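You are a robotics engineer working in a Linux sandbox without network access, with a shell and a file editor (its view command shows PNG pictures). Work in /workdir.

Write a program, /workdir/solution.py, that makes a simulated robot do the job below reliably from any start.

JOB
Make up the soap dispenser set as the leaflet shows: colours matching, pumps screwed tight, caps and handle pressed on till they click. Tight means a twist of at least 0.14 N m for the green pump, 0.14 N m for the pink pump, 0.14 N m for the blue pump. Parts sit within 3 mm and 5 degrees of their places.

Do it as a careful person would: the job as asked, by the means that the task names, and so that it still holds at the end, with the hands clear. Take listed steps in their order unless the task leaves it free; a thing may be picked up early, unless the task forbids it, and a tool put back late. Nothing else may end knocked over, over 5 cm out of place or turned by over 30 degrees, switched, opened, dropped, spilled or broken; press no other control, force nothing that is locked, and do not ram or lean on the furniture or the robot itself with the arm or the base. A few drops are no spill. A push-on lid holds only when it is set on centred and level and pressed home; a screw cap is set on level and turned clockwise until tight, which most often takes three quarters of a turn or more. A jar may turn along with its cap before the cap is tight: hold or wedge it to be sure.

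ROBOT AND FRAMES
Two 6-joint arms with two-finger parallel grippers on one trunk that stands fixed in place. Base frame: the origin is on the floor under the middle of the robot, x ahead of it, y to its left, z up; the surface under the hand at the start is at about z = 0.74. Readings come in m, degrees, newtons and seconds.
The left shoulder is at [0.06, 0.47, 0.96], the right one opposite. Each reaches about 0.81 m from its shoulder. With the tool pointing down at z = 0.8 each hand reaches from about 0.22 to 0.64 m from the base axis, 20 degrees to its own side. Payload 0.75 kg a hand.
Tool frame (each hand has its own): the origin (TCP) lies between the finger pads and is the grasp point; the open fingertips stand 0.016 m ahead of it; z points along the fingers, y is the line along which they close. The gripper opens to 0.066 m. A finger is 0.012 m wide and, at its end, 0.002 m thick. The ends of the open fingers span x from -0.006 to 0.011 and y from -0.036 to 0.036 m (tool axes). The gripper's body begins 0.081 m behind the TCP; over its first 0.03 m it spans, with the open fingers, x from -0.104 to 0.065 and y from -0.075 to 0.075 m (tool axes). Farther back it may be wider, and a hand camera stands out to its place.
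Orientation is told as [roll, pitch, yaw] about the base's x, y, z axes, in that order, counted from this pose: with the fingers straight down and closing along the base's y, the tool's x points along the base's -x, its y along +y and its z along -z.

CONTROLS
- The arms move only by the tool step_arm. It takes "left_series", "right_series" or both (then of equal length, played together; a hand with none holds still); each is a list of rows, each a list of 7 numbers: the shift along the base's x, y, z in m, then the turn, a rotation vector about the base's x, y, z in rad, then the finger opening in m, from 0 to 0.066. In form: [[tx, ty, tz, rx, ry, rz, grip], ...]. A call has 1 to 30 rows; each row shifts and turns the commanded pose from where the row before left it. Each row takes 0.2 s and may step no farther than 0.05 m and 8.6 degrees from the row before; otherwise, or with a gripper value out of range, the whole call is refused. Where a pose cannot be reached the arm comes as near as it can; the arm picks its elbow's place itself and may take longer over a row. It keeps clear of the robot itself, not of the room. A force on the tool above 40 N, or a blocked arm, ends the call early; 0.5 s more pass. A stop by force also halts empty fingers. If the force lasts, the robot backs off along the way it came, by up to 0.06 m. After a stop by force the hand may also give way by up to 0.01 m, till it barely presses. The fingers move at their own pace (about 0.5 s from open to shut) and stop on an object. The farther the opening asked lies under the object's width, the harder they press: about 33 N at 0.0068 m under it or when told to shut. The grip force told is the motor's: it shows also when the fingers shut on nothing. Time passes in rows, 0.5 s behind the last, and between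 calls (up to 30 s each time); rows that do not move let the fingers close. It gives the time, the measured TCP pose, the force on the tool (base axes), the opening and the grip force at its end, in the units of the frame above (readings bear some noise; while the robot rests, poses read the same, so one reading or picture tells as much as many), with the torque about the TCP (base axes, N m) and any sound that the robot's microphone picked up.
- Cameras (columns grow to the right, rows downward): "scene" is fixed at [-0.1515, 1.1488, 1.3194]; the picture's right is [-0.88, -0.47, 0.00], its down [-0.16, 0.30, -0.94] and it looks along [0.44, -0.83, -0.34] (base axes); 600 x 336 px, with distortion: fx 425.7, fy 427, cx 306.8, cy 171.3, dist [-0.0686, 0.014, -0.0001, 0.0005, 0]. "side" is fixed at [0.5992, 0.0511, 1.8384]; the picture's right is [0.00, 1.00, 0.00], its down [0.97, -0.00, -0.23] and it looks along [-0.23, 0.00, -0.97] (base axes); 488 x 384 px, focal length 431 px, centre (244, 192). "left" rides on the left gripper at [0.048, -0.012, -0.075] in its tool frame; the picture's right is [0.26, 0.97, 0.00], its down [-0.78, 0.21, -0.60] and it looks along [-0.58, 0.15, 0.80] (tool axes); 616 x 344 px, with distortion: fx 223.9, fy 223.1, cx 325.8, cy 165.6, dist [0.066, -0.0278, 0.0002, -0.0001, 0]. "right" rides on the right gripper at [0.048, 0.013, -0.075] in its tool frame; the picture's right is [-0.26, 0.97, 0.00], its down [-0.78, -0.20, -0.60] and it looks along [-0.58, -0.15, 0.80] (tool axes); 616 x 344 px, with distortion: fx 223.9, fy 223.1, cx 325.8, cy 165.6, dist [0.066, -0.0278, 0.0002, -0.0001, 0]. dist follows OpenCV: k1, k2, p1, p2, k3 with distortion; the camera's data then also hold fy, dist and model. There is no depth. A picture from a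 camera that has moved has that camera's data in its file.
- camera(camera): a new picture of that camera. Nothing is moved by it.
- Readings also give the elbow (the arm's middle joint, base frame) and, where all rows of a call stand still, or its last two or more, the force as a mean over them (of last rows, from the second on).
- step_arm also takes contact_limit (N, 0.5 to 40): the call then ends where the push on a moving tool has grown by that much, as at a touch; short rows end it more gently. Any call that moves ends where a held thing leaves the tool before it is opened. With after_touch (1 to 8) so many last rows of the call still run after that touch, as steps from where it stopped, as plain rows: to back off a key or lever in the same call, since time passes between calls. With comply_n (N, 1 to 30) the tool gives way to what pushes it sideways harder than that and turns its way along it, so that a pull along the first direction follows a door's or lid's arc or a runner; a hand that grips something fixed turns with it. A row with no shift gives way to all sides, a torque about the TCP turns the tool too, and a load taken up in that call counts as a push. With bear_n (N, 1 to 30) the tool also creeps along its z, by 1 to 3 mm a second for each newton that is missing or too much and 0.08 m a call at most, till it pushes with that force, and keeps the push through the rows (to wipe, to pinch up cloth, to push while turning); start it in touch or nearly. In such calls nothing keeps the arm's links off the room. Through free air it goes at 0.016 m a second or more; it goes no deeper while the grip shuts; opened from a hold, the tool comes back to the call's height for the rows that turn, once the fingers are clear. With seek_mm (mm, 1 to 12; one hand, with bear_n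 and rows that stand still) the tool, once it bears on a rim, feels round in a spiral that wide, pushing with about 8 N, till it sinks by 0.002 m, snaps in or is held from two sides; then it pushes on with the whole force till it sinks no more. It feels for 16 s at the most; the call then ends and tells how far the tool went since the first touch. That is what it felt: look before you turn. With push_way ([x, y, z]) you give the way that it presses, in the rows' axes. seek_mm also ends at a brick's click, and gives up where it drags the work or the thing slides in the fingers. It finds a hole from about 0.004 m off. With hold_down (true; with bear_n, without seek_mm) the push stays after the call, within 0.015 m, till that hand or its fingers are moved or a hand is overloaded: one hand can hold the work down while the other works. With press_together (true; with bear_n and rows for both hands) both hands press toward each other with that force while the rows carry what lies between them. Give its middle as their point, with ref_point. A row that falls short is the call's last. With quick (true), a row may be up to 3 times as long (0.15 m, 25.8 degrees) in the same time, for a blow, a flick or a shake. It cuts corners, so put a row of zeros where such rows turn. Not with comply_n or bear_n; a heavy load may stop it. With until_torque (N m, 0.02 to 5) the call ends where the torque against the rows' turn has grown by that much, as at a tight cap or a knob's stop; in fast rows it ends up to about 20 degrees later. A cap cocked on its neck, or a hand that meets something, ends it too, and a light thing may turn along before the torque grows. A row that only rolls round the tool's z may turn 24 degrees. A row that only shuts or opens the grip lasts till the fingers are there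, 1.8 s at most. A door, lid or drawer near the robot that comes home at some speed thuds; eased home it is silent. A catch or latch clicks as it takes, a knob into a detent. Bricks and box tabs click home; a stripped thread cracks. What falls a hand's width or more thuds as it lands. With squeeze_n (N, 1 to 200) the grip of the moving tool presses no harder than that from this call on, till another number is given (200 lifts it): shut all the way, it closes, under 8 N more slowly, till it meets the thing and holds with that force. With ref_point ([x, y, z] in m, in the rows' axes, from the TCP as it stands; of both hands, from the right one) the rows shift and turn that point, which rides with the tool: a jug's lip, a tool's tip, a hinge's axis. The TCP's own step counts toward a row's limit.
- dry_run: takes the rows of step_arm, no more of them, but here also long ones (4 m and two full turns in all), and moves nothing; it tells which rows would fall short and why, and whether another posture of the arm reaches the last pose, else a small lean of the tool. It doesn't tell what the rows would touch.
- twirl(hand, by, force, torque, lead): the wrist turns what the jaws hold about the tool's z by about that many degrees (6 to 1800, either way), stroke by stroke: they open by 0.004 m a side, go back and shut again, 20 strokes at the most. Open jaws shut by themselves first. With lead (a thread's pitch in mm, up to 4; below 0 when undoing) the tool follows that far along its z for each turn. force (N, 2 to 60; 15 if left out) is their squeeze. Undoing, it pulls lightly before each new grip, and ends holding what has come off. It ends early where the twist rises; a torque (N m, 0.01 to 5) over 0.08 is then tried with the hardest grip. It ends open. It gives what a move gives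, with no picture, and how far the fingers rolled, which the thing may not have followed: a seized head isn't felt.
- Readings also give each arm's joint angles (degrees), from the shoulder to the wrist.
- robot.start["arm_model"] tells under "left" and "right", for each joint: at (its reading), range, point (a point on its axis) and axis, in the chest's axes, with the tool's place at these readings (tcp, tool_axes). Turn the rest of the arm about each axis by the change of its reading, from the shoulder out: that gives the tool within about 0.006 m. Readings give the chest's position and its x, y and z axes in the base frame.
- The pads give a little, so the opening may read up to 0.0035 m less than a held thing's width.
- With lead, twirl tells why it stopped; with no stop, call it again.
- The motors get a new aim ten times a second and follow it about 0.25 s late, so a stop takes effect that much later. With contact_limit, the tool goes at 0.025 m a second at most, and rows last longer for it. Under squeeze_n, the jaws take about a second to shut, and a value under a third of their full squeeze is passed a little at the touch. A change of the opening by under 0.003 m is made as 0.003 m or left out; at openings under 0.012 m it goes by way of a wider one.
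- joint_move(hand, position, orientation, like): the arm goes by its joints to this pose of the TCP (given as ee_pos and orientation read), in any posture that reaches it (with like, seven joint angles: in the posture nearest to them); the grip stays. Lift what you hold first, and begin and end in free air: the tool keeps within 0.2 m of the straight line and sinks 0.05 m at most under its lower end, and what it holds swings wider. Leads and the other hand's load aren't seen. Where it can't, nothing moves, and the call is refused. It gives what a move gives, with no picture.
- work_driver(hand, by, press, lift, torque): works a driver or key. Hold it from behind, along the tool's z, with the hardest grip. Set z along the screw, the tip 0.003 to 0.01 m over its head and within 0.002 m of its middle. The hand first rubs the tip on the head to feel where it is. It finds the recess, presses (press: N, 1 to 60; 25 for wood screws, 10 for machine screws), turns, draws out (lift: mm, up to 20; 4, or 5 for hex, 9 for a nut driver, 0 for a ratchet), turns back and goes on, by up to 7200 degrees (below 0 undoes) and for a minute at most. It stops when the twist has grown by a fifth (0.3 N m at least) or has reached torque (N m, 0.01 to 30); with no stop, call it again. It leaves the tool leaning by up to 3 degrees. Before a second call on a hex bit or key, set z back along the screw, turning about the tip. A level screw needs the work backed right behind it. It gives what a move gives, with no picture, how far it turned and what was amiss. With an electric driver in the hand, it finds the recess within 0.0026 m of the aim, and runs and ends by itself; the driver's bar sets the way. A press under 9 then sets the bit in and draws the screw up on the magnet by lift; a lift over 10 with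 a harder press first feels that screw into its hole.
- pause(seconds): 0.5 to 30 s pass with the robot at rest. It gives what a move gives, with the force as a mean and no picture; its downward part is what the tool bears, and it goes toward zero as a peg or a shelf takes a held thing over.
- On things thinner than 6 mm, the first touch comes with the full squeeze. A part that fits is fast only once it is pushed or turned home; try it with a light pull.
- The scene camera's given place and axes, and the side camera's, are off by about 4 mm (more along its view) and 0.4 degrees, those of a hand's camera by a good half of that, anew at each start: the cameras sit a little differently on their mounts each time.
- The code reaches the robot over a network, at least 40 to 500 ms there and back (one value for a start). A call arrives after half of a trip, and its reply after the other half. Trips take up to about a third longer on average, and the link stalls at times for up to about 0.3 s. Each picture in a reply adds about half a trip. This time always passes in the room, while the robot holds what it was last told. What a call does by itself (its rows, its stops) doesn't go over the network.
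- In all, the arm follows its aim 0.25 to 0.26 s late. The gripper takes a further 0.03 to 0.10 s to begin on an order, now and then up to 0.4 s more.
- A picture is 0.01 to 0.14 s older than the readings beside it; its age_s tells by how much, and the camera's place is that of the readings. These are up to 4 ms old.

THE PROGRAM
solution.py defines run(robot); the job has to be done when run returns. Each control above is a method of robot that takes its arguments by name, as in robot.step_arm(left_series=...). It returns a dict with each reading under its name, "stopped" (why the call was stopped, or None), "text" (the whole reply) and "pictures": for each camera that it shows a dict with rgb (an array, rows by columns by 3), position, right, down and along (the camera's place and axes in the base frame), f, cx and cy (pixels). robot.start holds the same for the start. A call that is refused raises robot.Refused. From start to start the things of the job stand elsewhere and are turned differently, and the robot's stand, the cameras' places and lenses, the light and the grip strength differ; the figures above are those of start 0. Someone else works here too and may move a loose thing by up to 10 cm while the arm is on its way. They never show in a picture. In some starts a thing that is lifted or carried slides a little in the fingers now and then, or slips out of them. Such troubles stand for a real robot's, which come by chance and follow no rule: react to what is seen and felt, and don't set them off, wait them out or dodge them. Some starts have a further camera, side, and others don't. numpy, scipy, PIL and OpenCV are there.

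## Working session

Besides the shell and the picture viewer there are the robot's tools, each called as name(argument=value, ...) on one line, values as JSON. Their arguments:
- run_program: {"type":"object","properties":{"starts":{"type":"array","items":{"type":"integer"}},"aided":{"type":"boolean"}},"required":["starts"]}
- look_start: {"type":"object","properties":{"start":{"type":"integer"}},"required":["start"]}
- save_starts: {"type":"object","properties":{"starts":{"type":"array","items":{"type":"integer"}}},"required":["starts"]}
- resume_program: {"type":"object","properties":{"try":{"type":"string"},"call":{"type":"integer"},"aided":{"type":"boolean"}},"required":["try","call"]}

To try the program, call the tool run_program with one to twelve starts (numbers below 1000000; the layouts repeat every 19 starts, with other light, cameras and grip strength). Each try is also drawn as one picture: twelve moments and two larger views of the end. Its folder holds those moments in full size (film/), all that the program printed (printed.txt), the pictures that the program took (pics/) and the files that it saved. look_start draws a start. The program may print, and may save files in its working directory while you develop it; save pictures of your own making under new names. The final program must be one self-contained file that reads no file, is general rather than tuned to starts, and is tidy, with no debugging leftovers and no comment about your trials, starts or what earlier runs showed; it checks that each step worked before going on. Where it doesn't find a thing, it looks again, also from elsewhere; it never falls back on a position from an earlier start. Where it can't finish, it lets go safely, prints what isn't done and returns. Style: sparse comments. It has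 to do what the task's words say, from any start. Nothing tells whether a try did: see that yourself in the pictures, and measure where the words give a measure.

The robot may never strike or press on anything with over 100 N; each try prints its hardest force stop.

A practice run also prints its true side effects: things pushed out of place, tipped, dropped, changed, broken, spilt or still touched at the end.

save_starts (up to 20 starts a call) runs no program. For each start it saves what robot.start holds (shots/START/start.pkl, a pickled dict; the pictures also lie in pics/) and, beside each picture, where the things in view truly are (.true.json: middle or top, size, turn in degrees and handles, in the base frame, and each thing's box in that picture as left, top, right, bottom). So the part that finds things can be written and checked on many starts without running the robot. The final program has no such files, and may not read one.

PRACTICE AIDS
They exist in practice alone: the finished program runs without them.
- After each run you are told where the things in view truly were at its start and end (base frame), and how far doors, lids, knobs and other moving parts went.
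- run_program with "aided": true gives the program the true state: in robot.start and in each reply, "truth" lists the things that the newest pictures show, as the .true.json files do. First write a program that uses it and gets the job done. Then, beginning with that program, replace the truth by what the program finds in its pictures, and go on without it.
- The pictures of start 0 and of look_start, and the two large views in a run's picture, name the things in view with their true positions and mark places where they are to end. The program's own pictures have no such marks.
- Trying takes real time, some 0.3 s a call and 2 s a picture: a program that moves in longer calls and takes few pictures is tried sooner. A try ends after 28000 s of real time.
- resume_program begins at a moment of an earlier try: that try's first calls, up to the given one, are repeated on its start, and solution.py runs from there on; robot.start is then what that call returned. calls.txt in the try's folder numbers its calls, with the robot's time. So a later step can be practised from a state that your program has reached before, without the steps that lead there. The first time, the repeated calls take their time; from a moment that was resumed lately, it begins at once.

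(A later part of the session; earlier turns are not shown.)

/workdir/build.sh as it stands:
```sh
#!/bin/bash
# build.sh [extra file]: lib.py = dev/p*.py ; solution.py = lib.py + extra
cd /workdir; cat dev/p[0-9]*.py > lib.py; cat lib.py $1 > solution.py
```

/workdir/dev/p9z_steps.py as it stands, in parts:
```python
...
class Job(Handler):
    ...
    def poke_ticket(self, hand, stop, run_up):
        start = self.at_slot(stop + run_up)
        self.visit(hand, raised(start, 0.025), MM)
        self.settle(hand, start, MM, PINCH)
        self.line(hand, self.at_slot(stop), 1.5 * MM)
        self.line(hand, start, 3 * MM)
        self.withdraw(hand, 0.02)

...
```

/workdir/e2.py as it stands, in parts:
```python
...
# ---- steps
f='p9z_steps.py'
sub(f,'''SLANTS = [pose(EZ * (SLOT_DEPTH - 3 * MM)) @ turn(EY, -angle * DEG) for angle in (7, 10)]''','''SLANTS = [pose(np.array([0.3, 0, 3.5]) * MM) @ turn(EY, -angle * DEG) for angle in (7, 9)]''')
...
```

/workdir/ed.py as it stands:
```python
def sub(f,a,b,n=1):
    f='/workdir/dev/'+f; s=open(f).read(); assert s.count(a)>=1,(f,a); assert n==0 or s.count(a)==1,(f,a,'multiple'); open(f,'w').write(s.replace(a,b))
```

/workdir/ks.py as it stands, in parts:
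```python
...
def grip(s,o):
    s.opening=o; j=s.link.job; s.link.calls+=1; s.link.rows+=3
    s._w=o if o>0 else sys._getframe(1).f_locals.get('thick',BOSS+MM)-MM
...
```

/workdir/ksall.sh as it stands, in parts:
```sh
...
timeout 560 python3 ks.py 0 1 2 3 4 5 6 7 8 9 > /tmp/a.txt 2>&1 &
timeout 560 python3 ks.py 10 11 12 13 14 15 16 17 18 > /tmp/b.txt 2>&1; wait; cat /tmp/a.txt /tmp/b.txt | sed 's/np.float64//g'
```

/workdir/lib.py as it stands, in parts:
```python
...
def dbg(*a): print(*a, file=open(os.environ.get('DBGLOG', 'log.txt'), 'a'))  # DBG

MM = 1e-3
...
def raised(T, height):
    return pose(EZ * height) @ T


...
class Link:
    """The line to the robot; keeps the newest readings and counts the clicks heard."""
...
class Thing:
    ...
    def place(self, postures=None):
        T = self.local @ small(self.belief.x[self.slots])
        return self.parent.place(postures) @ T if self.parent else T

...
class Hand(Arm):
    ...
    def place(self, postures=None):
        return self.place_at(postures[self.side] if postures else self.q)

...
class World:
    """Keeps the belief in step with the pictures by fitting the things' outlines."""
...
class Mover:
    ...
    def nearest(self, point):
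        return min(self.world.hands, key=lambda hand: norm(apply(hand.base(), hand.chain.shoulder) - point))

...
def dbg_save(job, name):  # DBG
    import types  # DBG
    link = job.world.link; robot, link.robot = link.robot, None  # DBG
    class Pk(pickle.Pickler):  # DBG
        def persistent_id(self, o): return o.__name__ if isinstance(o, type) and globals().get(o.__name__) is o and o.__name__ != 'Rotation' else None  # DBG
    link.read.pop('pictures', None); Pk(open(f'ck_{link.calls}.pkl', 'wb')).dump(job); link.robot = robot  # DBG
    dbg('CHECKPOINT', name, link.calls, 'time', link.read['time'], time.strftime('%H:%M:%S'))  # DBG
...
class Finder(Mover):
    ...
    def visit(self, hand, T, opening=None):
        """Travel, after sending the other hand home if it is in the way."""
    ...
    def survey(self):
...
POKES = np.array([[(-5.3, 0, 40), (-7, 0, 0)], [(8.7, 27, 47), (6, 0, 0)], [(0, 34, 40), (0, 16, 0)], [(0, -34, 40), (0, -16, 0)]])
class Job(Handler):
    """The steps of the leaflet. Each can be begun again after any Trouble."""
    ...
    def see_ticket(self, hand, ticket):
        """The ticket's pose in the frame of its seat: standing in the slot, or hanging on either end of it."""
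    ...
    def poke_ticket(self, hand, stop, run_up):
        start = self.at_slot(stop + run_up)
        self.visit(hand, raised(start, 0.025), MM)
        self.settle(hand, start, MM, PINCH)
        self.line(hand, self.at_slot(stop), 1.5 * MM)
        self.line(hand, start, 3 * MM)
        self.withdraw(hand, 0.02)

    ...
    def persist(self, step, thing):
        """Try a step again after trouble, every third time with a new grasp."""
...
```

```bash
cd /workdir && cat dev/p6_world.py
```

```text
# ---------------------------------------------------------------- what is where

class Belief:
    """One Gaussian over the arms' errors and the poses of all things."""

    def __init__(self):
        self.x, self.P = np.zeros(0), np.zeros((0, 0))

    def reserve(self, deviations):
        slots = slice(len(self.x), len(self.x) + 6)
        self.x, self.P = np.pad(self.x, (0, 6)), np.pad(self.P, (0, 6))
        self.P[slots, slots] = np.diag(np.square(deviations))
        return slots


class Thing:
    """A rigid body that rides on a parent: the board, another part or a hand."""

    def __init__(self, belief, kind, solids, colour=None):
        self.belief, self.kind, self.solids, self.colour = belief, kind, solids, colour
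        self.name = f"{colour} {kind}" if colour in COLOURS else kind
        self.slots = belief.reserve(np.zeros(6))
        self.parent = self.local = None
        self.typical = {"ticket": 0.7, "handle": 0.8}.get(kind, 0.9)  # the share of its outline that a picture bears out
        self.skin = np.vstack([apply(solid.place, solid.skin()) for solid in solids])

    @property
    def known(self):
        return self.local is not None and (not isinstance(self.parent, Thing) or self.parent.known)

    def rides_on(self, other):
        return self is other or isinstance(self.parent, Thing) and self.parent.rides_on(other)

    def place(self, postures=None):
        T = self.local @ small(self.belief.x[self.slots])
        return self.parent.place(postures) @ T if self.parent else T

    def motion(self, postures=None):
        """How the body moves, as a twist in the base frame, with each number of the belief."""
        S = self.parent.motion(postures) if self.parent else np.zeros((6, len(self.belief.x)))
        S[:, self.slots] = adjoint(self.place(postures))
        return S

    def put(self, parent, local, deviations, about=None):
        self.parent, self.local = parent, local
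        self.belief.x[self.slots] = self.belief.P[self.slots] = self.belief.P[:, self.slots] = 0
        self.loosen(deviations, about)

    def forget(self):
        self.put(None, None, np.zeros(6))

    def loosen(self, deviations, about=None):
        A = np.eye(6) if about is None else adjoint(inv(self.place()) @ about)
        self.belief.P[self.slots, self.slots] += A * np.square(deviations) @ A.T

    def attach(self, parent):
        """Ride on another parent from now on, without moving."""
        T, F = self.place(), np.eye(len(self.belief.x))
        F[self.slots] = adjoint(inv(T)) @ (self.motion() - parent.motion())
        self.belief.P = F @ self.belief.P @ F.T
        self.belief.x[self.slots] = 0
        self.parent, self.local = parent, inv(parent.place()) @ T


class Hand(Arm):
    """An arm whose true pose differs from its readings by joint, base and tool errors."""

    def __init__(self, link, side, belief):
        super().__init__(link, side)
        self.belief, self.sign = belief, 1 if side == "left" else -1
        self.joint_slots = belief.reserve(np.array([0.8, 0.6, 0.6, 2.0, 2.0, 2.2]) * DEG)
        self.base_slots = belief.reserve(spread((3, 3, 1.5), (0.3, 0.4, 0)))
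        self.tool_slots = belief.reserve(spread((0.5, 0.5, 0.7), (0.12, 0.12, 0)))
        view = View(link.read["pictures"][side])
        self.nominal = inv(self.chain.forward(self.q)) @ view.told
        fits = [fit_mount(view, self.nominal, self.width, 4 * MM * way) for way in np.r_[[0 * EX], np.eye(3), -np.eye(3)]]
        self.mount = max(fits, key=lambda fit: fit[1])[0]
        for piece in finger_pieces(self.width):
            view.blank(view.clear, self.mount, piece)
        self.open_view, self.tint = view, BOARD_TINT

    def base(self):
        return pose(self.chain.shoulder) @ small(self.belief.x[self.base_slots]) @ pose(-self.chain.shoulder)

    def place_at(self, q):
        x = self.belief.x
        return self.base() @ self.chain.forward(q + x[self.joint_slots]) @ small(x[self.tool_slots])

    def place(self, postures=None):
        return self.place_at(postures[self.side] if postures else self.q)

    def motion(self, postures=None):
        q = postures[self.side] if postures else self.q
        T, S = self.place_at(q), np.zeros((6, len(self.belief.x)))
        S[:, self.joint_slots] = adjoint(pose(T[:3, 3])) @ self.chain.jacobian(q + self.belief.x[self.joint_slots])
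        S[:, self.base_slots] = adjoint(pose(self.chain.shoulder))
        S[:, self.tool_slots] = adjoint(T)
        return S

    def solve(self, T, spare=0.0):
        """The joint readings at which the tool truly is at T, with spare room to the limits; or None."""
        x = self.belief.x
        q = self.chain.inverse(inv(self.base()) @ T @ inv(small(x[self.tool_slots])), -5 * DEG)
        if q is None:
            return None
        q = q - x[self.joint_slots]
        room = min((q - self.chain.low).min(), (self.chain.high - q).min(), q[4] - 8 * DEG, q[2] - self.chain.crook - 6 * DEG)
        return q if room > spare + 0.5 * DEG else None

    def balls(self, q, points=np.zeros((0, 3))):
        """Palm, forearm and further points in tool axes as x, y, z, radius."""
        _, elbow, wrist, _ = self.chain.frames(q)
        return np.vstack([np.c_[apply(self.place_at(q), np.r_[PALM[:, :3], points]), np.pad(PALM[:, 3], (0, len(points)))],
                          np.c_[np.linspace(wrist, elbow, 7), np.full(7, 0.045)]])


class Shot:
    """A picture from a hand's camera and both arms' postures at that time."""

    def __init__(self, hand, picture, hands):
        self.hand, self.view = hand, View(picture, hand.tint)
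        self.postures = {other.side: other.q for other in hands}
        self.number = hand.link.calls  # DBG
        q = hand.q
        J = hand.chain.jacobian(q) * spread(1, 0.2)[:, None] ** -1
        miss = between(hand.chain.forward(q), self.view.told @ inv(hand.nominal)) / spread(1, 0.2)
        self.postures[hand.side] = q + np.linalg.solve(J.T @ J + np.eye(6) / DEG ** 2, J.T @ miss)
        camera, other = self.camera, hands[hands[0] is hand]
        own, bodies = ([apply(arm.place(self.postures), piece) for piece in finger_pieces(arm.width)] for arm in (hand, other))
        bodies += [centre + 1.2 * radius * np.r_[np.eye(3), -np.eye(3)] for *centre, radius in other.balls(other.q)]
        self.view.hide(camera, own + [points for points in bodies if apply(inv(camera), points)[:, 2].min() > 0.01])

    @property
    def camera(self):
        return self.hand.place(self.postures) @ self.hand.mount


class World:
    """Keeps the belief in step with the pictures by fitting the things' outlines."""

    def __init__(self, link):
        self.link, self.belief = link, Belief()
        self.hands = [Hand(link, side, self.belief) for side in ("left", "right")]
        self.board = Thing(self.belief, "board", board_solids())
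        self.carrier = Thing(self.belief, "carrier", carrier_solids(), "wood")
        self.ticket = Thing(self.belief, "ticket", ticket_solids(), "ticket")
        self.handle = Thing(self.belief, "handle", handle_solids(), "wood")
        self.bottles, self.pumps, self.caps = (
            {colour: Thing(self.belief, kind, solids(colour), colour) for colour in COLOURS}
            for kind, solids in (("bottle", bottle_solids), ("pump", pump_solids), ("cap", cap_solids)))
        self.things = [self.board, self.carrier, self.ticket, self.handle,
                       *self.bottles.values(), *self.pumps.values(), *self.caps.values()]

    def placed(self, postures=None):
        places = [(thing, thing.place(postures)) for thing in self.things if thing.known]
        return [(thing, solid, T @ solid.place) for thing, T in places for solid in thing.solids] + [(self.board, PLINTH, PLINTH.place)]

    def seat(self, thing):
        """What a part sits on in the finished set, and where."""
        if thing.kind == "pump":
            return self.bottles[thing.colour], pose(EZ * PUMP_SEAT)
        if thing.kind == "cap":
            return self.pumps[thing.colour], pose(EZ * COLLAR)
        return self.carrier, pose((SLOT_X * (thing is self.ticket), HOLE_Y.get(thing.colour, 0) * MM, FLOOR))

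    def shoot(self, hand):
        return Shot(hand, self.link.call("camera", camera=hand.side)["pictures"][hand.side], self.hands)

    def match(self, shot, trust):
        """Outline misses in pixels, their slopes over the belief, search spans, weights and owners."""
        camera, placed = shot.camera, self.placed(shot.postures)
        edges = Edges(shot.view, camera, placed)
        owners = np.array([self.things.index(thing) for thing, _, _ in placed])[edges.solid]
        pull = np.c_[edges.normal, np.cross(edges.point, edges.normal)] / norm(edges.point - camera[:3, 3])[:, None]
        eye_motion = shot.hand.motion(shot.postures)
        J = -pull @ eye_motion
        for index in np.unique(owners):
            J[owners == index] += pull[owners == index] @ self.things[index].motion(shot.postures)
        doubt = np.sqrt(np.abs((J @ self.belief.P * J).sum(1))) * shot.view.focal[0]
        span = 2.5 + trust * np.minimum(3 * doubt + 1, 26)
        edges.measure(shot.view, camera, span)
        jitter = -pull @ np.c_[eye_motion[:, shot.hand.joint_slots] * 0.05 * DEG, np.eye(6, 3) * 0.2 * MM]
        weight = edges.found / (1 + np.bincount(edges.solid, minlength=1)[edges.solid] / 15)
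        scale = 1 / edges.per_pixel
        return edges.shift * scale, np.c_[J, jitter] * scale[:, None], span, weight, owners

    def fit(self, shots, trusts=(1, 0.6, 0.3, 0.1, 0)):
        """Update the belief. Returns for each thing how many outline points were due and how many were met."""
        belief, prior = self.belief, self.belief.x
        n = len(prior)
        for trust in trusts:
            matches = [self.match(shot, trust) for shot in shots]
            left = [miss for miss, *_ in matches]
            for tight in (0.8, 0.5, 0.3, 0.3):
                H, b, jitters = np.zeros((n, n)), np.zeros(n), []
                for (miss, J, span, weight, _), rest in zip(matches, left):
                    weighted = J.T * (weight / (0.2 * span) ** 2 / (1 + (rest / (tight * span)) ** 2) ** 2)
                    A, g = weighted @ J, weighted @ miss
                    jitter = np.linalg.solve(A[n:, n:] + np.eye(9), np.c_[A[n:, :n], g[n:]])
                    H += A[:n, :n] - A[:n, n:] @ jitter[:, :n]
                    b += g[:n] - A[:n, n:] @ jitter[:, n]
                    jitters.append(jitter)
                P = np.linalg.solve(np.eye(n) + belief.P @ H, belief.P)
                step = prior + P @ (b + H @ (belief.x - prior)) - belief.x
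                left = [miss - J @ np.r_[step, jitter[:, n] - jitter[:, :n] @ step]
                        for (miss, J, *_), jitter in zip(matches, jitters)]
            belief.x = belief.x + step
        belief.P = (P + P.T) / 2
        owners = np.hstack([match[4] for match in matches])
        met = np.hstack([(match[3] > 0) & (np.abs(rest) < 1.2) for match, rest in zip(matches, left)])
        seen = {thing: (np.sum(owners == index), np.sum(met[owners == index])) for index, thing in enumerate(self.things)}
        dbg_fit(self, shots, seen)  # DBG
        return seen

    def best_fit(self, thing, shots, starts, deviations, about=None):
        """Fit from several poses of a thing on its parent, and keep the one that the pictures bear out best."""
        belief, kept, results = self.belief, (self.belief.x, self.belief.P), []
        for local in starts:
            belief.x, belief.P = map(np.copy, kept)
            thing.put(thing.parent, local, deviations, about)
            seen = self.fit(shots, (1, 1, 0.6, 0.3, 0.1, 0))
            results.append((seen[thing][1] / (seen[thing][0] + 10), seen, local, belief.x, belief.P))
        _, seen, thing.local, belief.x, belief.P = max(results, key=lambda result: result[0])
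        return seen

    def find_board(self, shots):
        """Slide a plan of the grey board with its wooden fittings over a plan made from the pictures."""
        cell = 0.006
        grid = np.mgrid[0:1:cell, -0.95:0.95:cell, 0.76:0.77:1][..., 0].transpose(1, 2, 0)
        plan = np.zeros(grid.shape[:2], np.float32)
        for shot in shots:
            view = shot.view
            grey = (view.saturation < 0.2) & (view.light > 0.45 * np.median(view.light[view.clear > 0]))
            plan += sample((view.masks["wood"] - grey) * view.clear, view.project(shot.camera, grid))
        plan = np.clip(plan, -2, 2)
        patch = np.mgrid[-0.18:0.33:cell, -0.53:0.53:cell, 0:1][..., 0].transpose(1, 2, 0)
        board, *fittings = [solid for solid in self.board.solids + self.carrier.solids if solid.stuff != "hole"]
        best = (-np.inf, None)
        for yaw in np.arange(-30, 31, 1.5) * DEG:
            local = (patch @ about_z(yaw))[..., :2]
            outside = [(np.abs(local - solid.place[:2, 3]) - solid.half[:2]).max(-1) for solid in [board] + fittings]
            nearest = np.min(outside[1:], 0)
            wood = np.minimum(-outside[0], nearest)
            template = np.where(wood < 0, outside[0] < 0.04, np.where(wood < 0.04, -1, -0.2))
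            score = cv2.matchTemplate(plan, np.float32(template), cv2.TM_CCORR)
            i, j = np.unravel_index(score.argmax(), score.shape)
            if score[i, j] > best[0]:
                best = score[i, j], pose([*(grid[i, j] - patch[0, 0])[:2], 0.749], about_z(yaw))
        return best[1]

    def search(self, thing, shots):
        """Resting poses on the board or the table, best first, that put the thing on its colour in the pictures."""
        board, maps = self.board.place(), []
        for shot in shots:
            view, camera = shot.view, shot.camera
            bare = np.median(view.light[(view.saturation < 0.2) & (view.clear > 0)])
            label = (view.saturation < 0.3) & (view.light > 1.2 * bare)
            any_part = np.max([label] + [view.masks[colour] for colour in (thing.colour, *COLOURS)], 0)
            evidence = (view.masks[thing.colour] + any_part - 1) * view.clear
            for _, solid, T in self.placed(shot.postures):
                beside = np.ones_like(evidence)
                view.blank(beside, camera, apply(T, solid.skin()), 6)
                if solid.stuff == thing.colour:
                    evidence *= beside
                elif solid.stuff == "wood":
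                    evidence = np.maximum(evidence, evidence * beside)
                elif solid.stuff == "board" and thing.colour == "wood":
                    evidence *= 1 - beside
            maps.append((evidence, view, camera))

        def votes(points):
            return np.array([sample(evidence, view.project(camera, apply(board, points))) for evidence, view, camera in maps])

        inner = np.vstack([apply(solid.place, solid.skin() * 0.85) for solid in thing.solids if solid.stuff == thing.colour])
        inner = inner[::len(inner) // 40 * 2 + 1]
        spots = np.mgrid[-0.16:0.34:0.005, -0.66:0.66:0.005, 0:1].reshape(3, -1).T
        spots[:, 2] = -9 * MM * (self.board.solids[0].distance(spots - self.board.solids[0].place[:3, 3]) > MM)
        results = []
        for rest, headings in RESTS[thing.kind]:
            middle, found = apply(rest, inner).mean(0), []
            centred = votes(spots + EZ * middle[2])
            near = spots[(centred.max(0) > 0.5) & (centred.sum(0) > -0.5)]
            for yaw in headings if len(near) else []:
                T = turn(EZ, yaw) @ pose(-middle * (1, 1, 0)) @ rest
                cast_votes = votes(near[:, None] + apply(T, inner))
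                score = cast_votes.mean(2).sum(0) / (np.abs(cast_votes).mean(2).sum(0) + 0.4)
                score *= np.sqrt(np.maximum(cast_votes.max(0), 0).mean(1))
                found.append((score.max(), pose(near[score.argmax()]) @ T))
            results += sorted(found, key=lambda entry: -entry[0])[:4]
        dbg('search', thing.name, [(round(float(s), 2), *(T[:3, 3] / MM).round().tolist(), round(lean(T) / DEG)) for s, T in results[:3]])  # DBG
        return [T for score, T in results if score > max(0.25, 0.75 * max(score for score, _ in results))]

    def locate(self, thing, shots, guesses=()):
        """Find a loose part anew in these pictures, at rest or at a guessed pose; tells whether that worked."""
        belief, best = self.belief, (0, None)
        thing.forget()
        kept = belief.P
        for T in self.search(thing, shots) + [inv(self.board.place()) @ T for T in guesses]:
            belief.P = np.zeros_like(kept)
            self.lay(thing, T, 6)
            due, met = self.fit(shots)[thing]
            merit = met / (due + 10) + 0.04 * (lean(T) < 20 * DEG)
            if merit > max(0.6 * thing.typical, best[0]):
                best = merit, inv(self.board.place()) @ thing.place()
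        belief.P = kept
        thing.forget()
        if best[0]:
            self.lay(thing, best[1], 3)
        return thing.known

    def lay(self, thing, T, doubt):
        """Take a part to lie loose at T, give or take some millimetres."""
        thing.put(self.board, T, spread(0.1, 0.1))
        turned = thing.kind not in ROUND or abs(T[2, 2]) < 0.9
        propped = apply(T, thing.skin)[:, 2].min() > 3 * MM or thing.kind == "pump"
        deviations = doubt * spread((1, 1, 0.05 + 0.5 * propped), (0.5 * propped, 0.5 * propped, 1.5 * turned))
        thing.loosen(deviations, pose(apply(thing.place(), thing.skin.mean(0))))

    def take_stock(self, shots):
        """Find the board and what stands in its fittings; tells whether the pictures bear it out."""
        for hand in self.hands:
            views = [shot.view for shot in shots if shot.hand is hand]
            for _ in range(2):
                hand.tint = np.median([view.neutral_tint() for view in views], 0)
                for view in views:
                    view.balance(hand.tint)
        self.board.put(None, self.find_board(shots), spread((15, 15, 2), (0.05, 0.05, 2)))
        self.carrier.put(self.board, pose(), spread((1, 1, 0), (0, 0, 0.5)))
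        self.ticket.put(self.board, pose(np.r_[TICKET_STAND, 0] * MM), spread((0.5, 2, 0.1), (0.1, 1, 1)))
        self.handle.put(self.board, pose(np.r_[HANDLE_STAND, 0] * MM), spread((0.5, 0.5, 0.1), (0.1, 1, 0.2)))
        seen = self.fit(shots, (1, 1, 0.8, 0.6, 0.45, 0.3, 0.2, 0.1, 0))
        seats = [np.array([RACK_X, y, RACK_TOP]) * MM for y in RACK_Y]
        for colour, pump in self.pumps.items():
            collars = [apply(self.board.place(), seat + pump.skin[:16] * 0.8) for seat in seats]
            votes = sum(sample(shot.view.masks[colour], shot.view.project(shot.camera, collars)).mean(1) for shot in shots)
            pump.put(self.board, pose(seats[votes.argmax()]), spread((1.5, 1.5, 0.3), 0.3))
        return all(seen[thing][1] > max(0.5 * seen[thing][0], 60) for thing in (self.board, self.carrier))
```

```bash
cd /workdir && python3 - <<'E'
from ed import sub
sub('p9z_steps.py','''        self.visit(hand, raised(start, 0.025), MM)
''','''        hand.grip(MM)
        self.visit(hand, raised(start, 0.025))
''')
E
./build.sh; export OMP_NUM_THREADS=1; (timeout 500 python3 ks.py 17 9 > /tmp/a.txt 2>&1 &  timeout 500 python3 ks.py 15 10 > /tmp/b.txt 2>&1; wait); cat /tmp/a.txt /tmp/b.txt | sed 's/np.float64//g'
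```

```text
17 [0.41 0.08] b:3l0 b:4l0 b:12l5 p:74r45 p:56r30 p:41r22 c:63r45 c:93r22 c:23r22 t:27l15 h:10l0 | calls 379 rows 3310 pics 55 cpu 50 
9 [ 0.41 -0.02] b:8l5 b:28l22x4 b:36l22 p:46r22 p:32r12 p:20r0 c:28r22 c:72r38 c:1r0 t:82l30 h:131l90 | calls 399 rows 3709 pics 59 cpu 82 {('pink bottle', ('board', 'handle', 'l', 'line', 'set_down')): (0.1), ('pink bottle', ('board', 'handle', 'l', 'relax', 'release')): (0.1)}
15 [ 0.31 -0.07] b:8l0 b:42l22 b:38l30 p:17r0 p:15r0 p:16r0 c:1r0 c:1r0 c:1r0 t:26r15 h:34l24 | calls 378 rows 3531 pics 55 cpu 105 
10 [ 0.31 -0.02] b:3l0 b:8l5 b:23l12 p:31r12 p:16r0 p:15r0 c:13r12 c:1r0 c:0r0 t:25l15 h:18l8 | calls 379 rows 3446 pics 55 cpu 99 
```

```bash
cd /workdir && grep -h CHECKPOINT runs/028_start48/log.txt; cat > dev/x2.py <<'E'


def run(robot):
    world = World(Link(robot))
    job = Job(world)
    try:
        job.survey()
        for b in world.bottles.values():
            dbg_save(job, b.name)
            job.persist(job.fit_bottle, b)
        dbg_save(job, 'ticket')
        job.persist(job.fit_ticket, world.ticket)
        dbg_save(job, 'pokes')
        hand = job.nearest(world.ticket.place()[:3, 3])
        for k in (1, 0, 2, 3, 1):
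            dbg('POKE', k)
            job.poke_ticket(hand, *POKES[k])
            job.see_ticket(hand, world.ticket)
        dbg_save(job, 'end')
    except Trouble as trouble:
        print('stopped', trouble)
E
./build.sh dev/x2.py
```

```text
CHECKPOINT green bottle 14 time 36.5 16:18:58
CHECKPOINT pink bottle 35 time 86.2 16:20:08
CHECKPOINT blue bottle 58 time 131.8 16:21:18
CHECKPOINT green pump 81 time 183.4 16:22:40
CHECKPOINT pink pump 193 time 399.5 16:29:06
CHECKPOINT blue pump 299 time 595.3 16:35:51
CHECKPOINT green cap 379 time 746.8 16:40:20
CHECKPOINT pink cap 407 time 794.6 16:41:45
CHECKPOINT blue cap 440 time 876.4 16:43:57
CHECKPOINT ticket 461 time 912.1 16:44:51
CHECKPOINT handle 492 time 970.7 16:46:17
```

run_program(starts=[47,53,48,42], aided=true)

```text
start 47: the program ran to its end; ended at 443 s after 186 calls; force stops 0; side effects: none; picture: runs/029_start47/film.png
truly, at the start (base frame, m): green bottle middle [0.368, 0.17, 0.802], turned -56.0 degrees; pink bottle middle [0.636, 0.217, 0.802], turned 55.0 degrees; blue bottle middle [0.395, 0.383, 0.802], turned -144.0 degrees; price ticket middle [0.56, 0.0, 0.77], turned -90.0 degrees; green pump middle [0.52, -0.22, 0.823], turned -90.0 degrees; green cap middle [0.405, -0.314, 0.767], turned 41.0 degrees; pink pump middle [0.52, -0.295, 0.823], turned -90.0 degrees; pink cap middle [0.476, -0.045, 0.767], turned 87.0 degrees; blue pump middle [0.52, -0.37, 0.823], turned -90.0 degrees; blue cap middle [0.443, -0.381, 0.767], turned -135.0 degrees; carrying handle middle [0.555, 0.25, 0.843], turned -90.0 degrees; bottle carrier middle [0.404, -0.02, 0.766], turned -90.0 degrees; pump board middle [0.485, -0.02, 0.788], turned -90.0 degrees
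truly, at the end (base frame, m): green bottle middle [0.411, 0.04, 0.808], turned -57.0 degrees; pink bottle middle [0.411, -0.019, 0.808], turned 24.0 degrees; blue bottle middle [0.41, -0.077, 0.808], turned 169.0 degrees; price ticket middle [0.372, -0.018, 0.776], turned -89.0 degrees; green pump middle [0.52, -0.22, 0.823], turned -90.0 degrees; green cap middle [0.405, -0.314, 0.767], turned 41.0 degrees; pink pump middle [0.52, -0.295, 0.823], turned -90.0 degrees; pink cap middle [0.476, -0.045, 0.767], turned 87.0 degrees; blue pump middle [0.52, -0.37, 0.823], turned -90.0 degrees; blue cap middle [0.443, -0.381, 0.767], turned -135.0 degrees; carrying handle middle [0.414, 0.24, 0.755], turned -180.0 degrees; bottle carrier middle [0.404, -0.019, 0.766], turned -90.0 degrees; pump board middle [0.485, -0.02, 0.788], turned -90.0 degrees

start 53: the program ran to its end; ended at 376 s after 169 calls; force stops 0; side effects: none; picture: runs/029_start53/film.png
truly, at the start (base frame, m): green bottle middle [0.388, 0.254, 0.802], turned 30.0 degrees; pink bottle middle [0.536, 0.025, 0.802], turned -27.0 degrees; blue bottle middle [0.291, 0.163, 0.802], turned 75.0 degrees; price ticket middle [0.46, -0.05, 0.77], turned -90.0 degrees; green pump middle [0.42, -0.27, 0.823], turned -90.0 degrees; green cap middle [0.522, -0.319, 0.767], turned 161.0 degrees; pink pump middle [0.42, -0.345, 0.823], turned -90.0 degrees; pink cap middle [0.406, -0.156, 0.767], turned 103.0 degrees; blue pump middle [0.42, -0.42, 0.823], turned -90.0 degrees; blue cap middle [0.502, -0.444, 0.767], turned 72.0 degrees; carrying handle middle [0.455, 0.2, 0.843], turned -90.0 degrees; bottle carrier middle [0.304, -0.07, 0.766], turned -90.0 degrees; pump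 board middle [0.385, -0.07, 0.788], turned -90.0 degrees; leaflet middle [0.733, -0.107, 0.873], turned -92.0 degrees
truly, at the end (base frame, m): green bottle middle [0.311, -0.012, 0.808], turned -1.0 degrees; pink bottle middle [0.311, -0.07, 0.808], turned -58.0 degrees; blue bottle middle [0.31, -0.128, 0.808], turned 60.0 degrees; price ticket middle [0.272, -0.069, 0.776], turned -90.0 degrees; green pump middle [0.42, -0.27, 0.823], turned -90.0 degrees; green cap middle [0.522, -0.319, 0.767], turned 161.0 degrees; pink pump middle [0.42, -0.345, 0.823], turned -90.0 degrees; pink cap middle [0.406, -0.156, 0.767], turned 103.0 degrees; blue pump middle [0.42, -0.42, 0.823], turned -90.0 degrees; blue cap middle [0.502, -0.444, 0.767], turned 72.0 degrees; carrying handle middle [0.455, 0.2, 0.843], turned -90.0 degrees; bottle carrier middle [0.304, -0.07, 0.766], turned -90.0 degrees; pump board middle [0.385, -0.07, 0.788], turned -90.0 degrees; orange lead middle [0.49, 0.574, 0.743]

start 48: the program ran to its end; ended at 365 s after 164 calls; force stops 0; side effects: none; picture: runs/029_start48/film.png
truly, at the start (base frame, m): green bottle middle [0.337, 0.257, 0.802], turned -52.0 degrees; pink bottle middle [0.413, 0.068, 0.802], turned 91.0 degrees; blue bottle middle [0.355, 0.378, 0.802], turned 33.0 degrees; price ticket middle [0.46, 0.0, 0.77], turned -90.0 degrees; green pump middle [0.42, -0.22, 0.823], turned -90.0 degrees; green cap middle [0.262, -0.191, 0.767], turned -164.0 degrees; pink pump middle [0.42, -0.295, 0.823], turned -90.0 degrees; pink cap middle [0.267, -0.39, 0.767], turned 82.0 degrees; blue pump middle [0.42, -0.37, 0.823], turned -90.0 degrees; blue cap middle [0.524, -0.231, 0.767], turned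 -89.0 degrees; carrying handle middle [0.455, 0.25, 0.843], turned -90.0 degrees; bottle carrier middle [0.304, -0.02, 0.766], turned -90.0 degrees; pump board middle [0.385, -0.02, 0.788], turned -90.0 degrees; leaflet middle [0.716, -0.113, 0.873], turned -99.0 degrees
truly, at the end (base frame, m): green bottle middle [0.31, 0.037, 0.808], turned -68.0 degrees; pink bottle middle [0.311, -0.021, 0.808], turned 77.0 degrees; blue bottle middle [0.311, -0.077, 0.808], turned -12.0 degrees; price ticket middle [0.272, -0.02, 0.776], turned -90.0 degrees; green pump middle [0.42, -0.22, 0.823], turned -90.0 degrees; green cap middle [0.262, -0.191, 0.767], turned -164.0 degrees; pink pump middle [0.42, -0.295, 0.823], turned -90.0 degrees; pink cap middle [0.267, -0.39, 0.767], turned 82.0 degrees; blue pump middle [0.42, -0.37, 0.823], turned -90.0 degrees; blue cap middle [0.524, -0.231, 0.767], turned -89.0 degrees; carrying handle middle [0.455, 0.25, 0.843], turned -90.0 degrees; bottle carrier middle [0.304, -0.02, 0.766], turned -90.0 degrees; pump board middle [0.385, -0.02, 0.788], turned -90.0 degrees; orange lead middle [0.49, 0.624, 0.743]

start 42: the program ran to its end; ended at 428 s after 181 calls; force stops 0; side effects: none; picture: runs/029_start42/film.png
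truly, at the start (base frame, m): green bottle middle [0.543, 0.056, 0.802], turned -46.0 degrees; pink bottle middle [0.487, 0.184, 0.802], turned 79.0 degrees; blue bottle middle [0.311, 0.254, 0.802], turned -118.0 degrees; price ticket middle [0.46, 0.1, 0.77], turned -90.0 degrees; green pump middle [0.42, -0.12, 0.823], turned -90.0 degrees; green cap middle [0.486, -0.086, 0.767], turned 30.0 degrees; pink pump middle [0.42, -0.195, 0.823], turned -90.0 degrees; pink cap middle [0.34, -0.196, 0.767], turned -12.0 degrees; blue pump middle [0.42, -0.27, 0.823], turned -90.0 degrees; blue cap middle [0.317, -0.34, 0.767], turned -146.0 degrees; carrying handle middle [0.455, 0.35, 0.843], turned -90.0 degrees; bottle carrier middle [0.304, 0.08, 0.766], turned -90.0 degrees; pump board middle [0.385, 0.08, 0.788], turned -90.0 degrees
truly, at the end (base frame, m): green bottle middle [0.311, 0.137, 0.808], turned -62.0 degrees; pink bottle middle [0.311, 0.078, 0.808], turned 49.0 degrees; blue bottle middle [0.311, 0.021, 0.808], turned -134.0 degrees; price ticket middle [0.272, 0.08, 0.776], turned -90.0 degrees; green pump middle [0.42, -0.12, 0.823], turned -90.0 degrees; green cap middle [0.486, -0.086, 0.767], turned 30.0 degrees; pink pump middle [0.42, -0.195, 0.823], turned -90.0 degrees; pink cap middle [0.34, -0.196, 0.767], turned -12.0 degrees; blue pump middle [0.42, -0.27, 0.823], turned -90.0 degrees; blue cap middle [0.317, -0.34, 0.767], turned -146.0 degrees; carrying handle middle [0.455, 0.35, 0.843], turned -90.0 degrees; bottle carrier middle [0.304, 0.079, 0.766], turned -90.0 degrees; pump board middle [0.385, 0.08, 0.788], turned -90.0 degrees
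```

```bash
cd /workdir; for s in 47 53 48 42; do echo "== $s"; sed -n '/CHECKPOINT ticket/,$p' runs/029_start$s/log.txt | grep -v "settle\|^fit\|^travel\|truth carrier" | cut -c1-150; done
```

```text
== 47
CHECKPOINT ticket 106 time 283.7 18:19:00
plan ticket 59 right tilt 24 
  truth ticket true [150.  20.  21.] tilt 0 yaw -90.0 est-true [-0.3 -0.3  0. ] lean 0.6
gripped ticket 0.0017 32.0 [-0.59 -0.11 -0.7   0.01  0.64  0.24]
  truth ticket true [-44.   2.  73.] tilt 16 yaw -91.0 est-true [ 0.1 -0.4 -0.4] lean 15.9
enter ticket [ 0.3  -0.8  -6.43] [-0.1 -0.2  1.8]
  truth ticket true [-42.   6.  42.] tilt 16 yaw -92.0 est-true [ 0.5 -1.   0. ] lean 15.8
corners [ 0.71 34.31  7.71] [ -1.06 -33.35  23.93] [-4.2 -7.7  1.3]
ticket (np.int64(46), np.int64(26)) [-0.03  0.19  0.  ] [-1.09  0.02]
  truth ticket true [-38.   0.  27.] tilt 0 yaw -90.0 est-true [-0.8  0.2 -0. ] lean 1.1
CHECKPOINT pokes 138 time 358.8 18:20:51
POKE 1
ticket (np.int64(44), np.int64(24)) [-0.01  0.1  -0.06] [-1.25  0.28]
  truth ticket true [-38.   0.  27.] tilt 0 yaw -90.0 est-true [-0.8  0.4 -0.1] lean 1.3
POKE 0
ticket (np.int64(45), np.int64(25)) [-0.02  0.11  0.  ] [-1.29  0.09]
  truth ticket true [-38.   0.  27.] tilt 0 yaw -90.0 est-true [-0.9  0.2 -0. ] lean 1.3
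POKE 2
ticket (np.int64(44), np.int64(28)) [-0.02 -0.11 -0.02] [-1.3   0.09]
  truth ticket true [-39.   0.  27.] tilt 0 yaw -90.0 est-true [ 0.1  0.  -0. ] lean 1.3
POKE 3
ticket (np.int64(44), np.int64(19)) [ 0.02  0.62 -0.09] [-0.8  0.6]
  truth ticket true [-38.   2.  27.] tilt 0 yaw -89.0 est-true [-0.5  0.1 -0.1] lean 1.0
POKE 1
ticket (np.int64(44), np.int64(26)) [ 0.01  0.55 -0.06] [-0.86  0.72]
  truth ticket true [-38.   2.  27.] tilt 0 yaw -89.0 est-true [-0.6 -0.1 -0.1] lean 1.1
CHECKPOINT end 186 time 442.8 18:22:47
== 53
CHECKPOINT ticket 92 time 215.3 18:17:21
plan ticket 17 right tilt 15 
  truth ticket true [150.  20.  21.] tilt 0 yaw -90.0 est-true [-0.  0.  0.] lean 0.4
gripped ticket 0.0018 30.1 [-2.05  0.01  0.03 -0.05  0.45  0.07]
  truth ticket true [-42.   4.  74.] tilt 17 yaw -92.0 est-true [-1.3  0.3  0.6] lean 17.0
enter ticket [ 0.58  0.16 -4.71] [0.2 0.  2.5]
  truth ticket true [-41.   4.  39.] tilt 15 yaw -91.0 est-true [-1.2 -0.8  0.3] lean 15.9
corners [-0.5  33.25  4.87] [ -2.76 -34.32  21.39] [-2.7 -5.5  0.7]
ticket (np.int64(48), np.int64(43)) [ 0.01 -0.28 -0.16] [-1.15 -0.05]
  truth ticket true [-38.  -1.  27.] tilt 0 yaw -90.0 est-true [-0.3  0.9 -0.2] lean 1.2
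CHECKPOINT pokes 121 time 287.9 18:19:07
POKE 1
ticket (np.int64(47), np.int64(42)) [ 0.02 -0.17 -0.2 ] [-1.11 -0.08]
  truth ticket true [-38.  -1.  27.] tilt 0 yaw -90.0 est-true [-0.2  0.5 -0.2] lean 1.1
POKE 0
ticket (np.int64(46), np.int64(41)) [ 0.03 -0.24 -0.16] [-1.19 -0.03]
  truth ticket true [-38.  -1.  27.] tilt 0 yaw -90.0 est-true [-0.   0.4 -0.2] lean 1.2
POKE 2
ticket (np.int64(47), np.int64(42)) [ 0.02 -0.34 -0.15] [-1.02  0.07]
  truth ticket true [-38.  -1.  27.] tilt 0 yaw -90.0 est-true [ 0.   0.3 -0.2] lean 1.0
POKE 3
ticket (np.int64(48), np.int64(41)) [ 0.05  0.68 -0.26] [-0.72  0.21]
  truth ticket true [-38.   1.  27.] tilt 0 yaw -90.0 est-true [ 0.1  0.7 -0.3] lean 0.8
POKE 1
ticket (np.int64(47), np.int64(42)) [ 0.06  0.67 -0.24] [-0.86  0.15]
  truth ticket true [-38.   1.  27.] tilt 0 yaw -90.0 est-true [ 0.3  0.6 -0.2] lean 0.9
CHECKPOINT end 169 time 375.9 18:21:15
== 48
CHECKPOINT ticket 87 time 214.4 18:17:25
plan ticket 17 right tilt 15 
  truth ticket true [150.  20.  21.] tilt 0 yaw -90.0 est-true [-0.1 -0.2  0. ] lean 0.5
gripped ticket 0.0018 33.2 [-1.05  1.58  0.07 -0.48  0.06 -0.1 ]
  truth ticket true [-41.   6.  73.] tilt 17 yaw -92.0 est-true [ 0.1 -0.4 -0.6] lean 17.4
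enter ticket [ 0.64 -0.39 -4.68] [0.1 0.6 2.1]
  truth ticket true [-42.   5.  40.] tilt 16 yaw -92.0 est-true [0.2 0.  0.2] lean 16.2
corners [ 0.85 34.47  6.06] [ -1.85 -33.23  21.99] [-1.2 -5.8  0.3]
ticket (np.int64(47), np.int64(39)) [ 0.02 -0.14 -0.14] [-1.06  0.04]
  truth ticket true [-38.   0.  27.] tilt 0 yaw -90.0 est-true [-0.3 -0.2 -0.1] lean 1.1
CHECKPOINT pokes 118 time 288.2 18:19:16
POKE 1
ticket (np.int64(46), np.int64(40)) [ 0.01 -0.02 -0.12] [-1.09  0.04]
  truth ticket true [-38.   0.  27.] tilt 0 yaw -90.0 est-true [-0.2 -0.4 -0.1] lean 1.1
POKE 0
ticket (np.int64(46), np.int64(38)) [ 0.03  0.01 -0.18] [-1.06  0.05]
  truth ticket true [-38.   0.  27.] tilt 0 yaw -90.0 est-true [-0.2 -0.4 -0.2] lean 1.1
POKE 2
ticket (np.int64(47), np.int64(40)) [ 0.04 -0.38 -0.15] [-1.2   0.14]
  truth ticket true [-38.  -1.  27.] tilt 0 yaw -90.0 est-true [-0.3  0.1 -0.2] lean 1.2
POKE 3
ticket (np.int64(48), np.int64(41)) [ 0.05  0.59 -0.19] [-1.05  0.22]
  truth ticket true [-38.   0.  27.] tilt 0 yaw -90.0 est-true [-0.2  0.3 -0.2] lean 1.1
POKE 1
ticket (np.int64(45), np.int64(37)) [ 0.03  0.5  -0.13] [-1.04  0.26]
  truth ticket true [-38.   0.  27.] tilt 0 yaw -90.0 est-true [-0.2  0.4 -0.1] lean 1.1
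CHECKPOINT end 164 time 365.0 18:21:11
== 42
CHECKPOINT ticket 93 time 251.8 18:18:09
plan ticket 17 left tilt 15 
  truth ticket true [150.  20.  21.] tilt 0 yaw -90.0 est-true [0.2 0.2 0. ] lean 0.1
gripped ticket 0.0018 30.3 [-0.47 -0.3  -0.   -0.03  0.28  0.11]
  truth ticket true [-42.  -6.  74.] tilt 16 yaw -87.0 est-true [-0.5  0.4  0.9] lean 16.0
enter ticket [-0.56 -0.51 -5.19] [ 0.6 -1.1  1.6]
  truth ticket true [-42.  -5.  40.] tilt 16 yaw -87.0 est-true [ 0.7  0.4 -1.5] lean 17.6
corners [  0.37 -31.51   3.26] [-2.24 35.55 21.72] [-3.3  8.   3.1]
ticket (np.int64(43), np.int64(28)) [-0.02  0.09  0.17] [2.87 0.14]
  truth ticket true [-36.   0.  27.] tilt 5 yaw -90.0 est-true [-0.1 -0.4  0.1] lean 2.9
ticket (np.int64(45), np.int64(29)) [-0.03  0.48  0.06] [-1.18 -0.02]
  truth ticket true [-38.   0.  27.] tilt 0 yaw -90.0 est-true [ 0.5 -0.1  0.1] lean 1.2
CHECKPOINT pokes 123 time 315.9 18:19:52
POKE 1
ticket (np.int64(43), np.int64(18)) [-0.03  0.5   0.05] [-1.34  0.1 ]
  truth ticket true [-38.   0.  27.] tilt 0 yaw -90.0 est-true [0.3 0.  0. ] lean 1.3
POKE 0
ticket (np.int64(42), np.int64(19)) [-0.02  0.29  0.2 ] [3.11 0.  ]
  truth ticket true [-36.  -1.  27.] tilt 5 yaw -90.0 est-true [-0.2  0.7  0.2] lean 3.1
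POKE 2
ticket (np.int64(43), np.int64(24)) [-0.02 -0.2   0.24] [ 2.91 -0.29]
  truth ticket true [-36.  -1.  27.] tilt 5 yaw -90.0 est-true [-0.2  0.1  0.2] lean 2.9
POKE 3
ticket (np.int64(43), np.int64(26)) [-0.01  0.49  0.16] [3.04 0.35]
  truth ticket true [-36.   0.  27.] tilt 5 yaw -90.0 est-true [-0.1  0.   0.1] lean 3.1
POKE 1
ticket (np.int64(45), np.int64(24)) [-0.03  0.76  0.07] [-1.34  0.04]
  truth ticket true [-38.   0.  27.] tilt 0 yaw -90.0 est-true [0.3 0.1 0.1] lean 1.3
CHECKPOINT end 181 time 427.2 18:22:18
```

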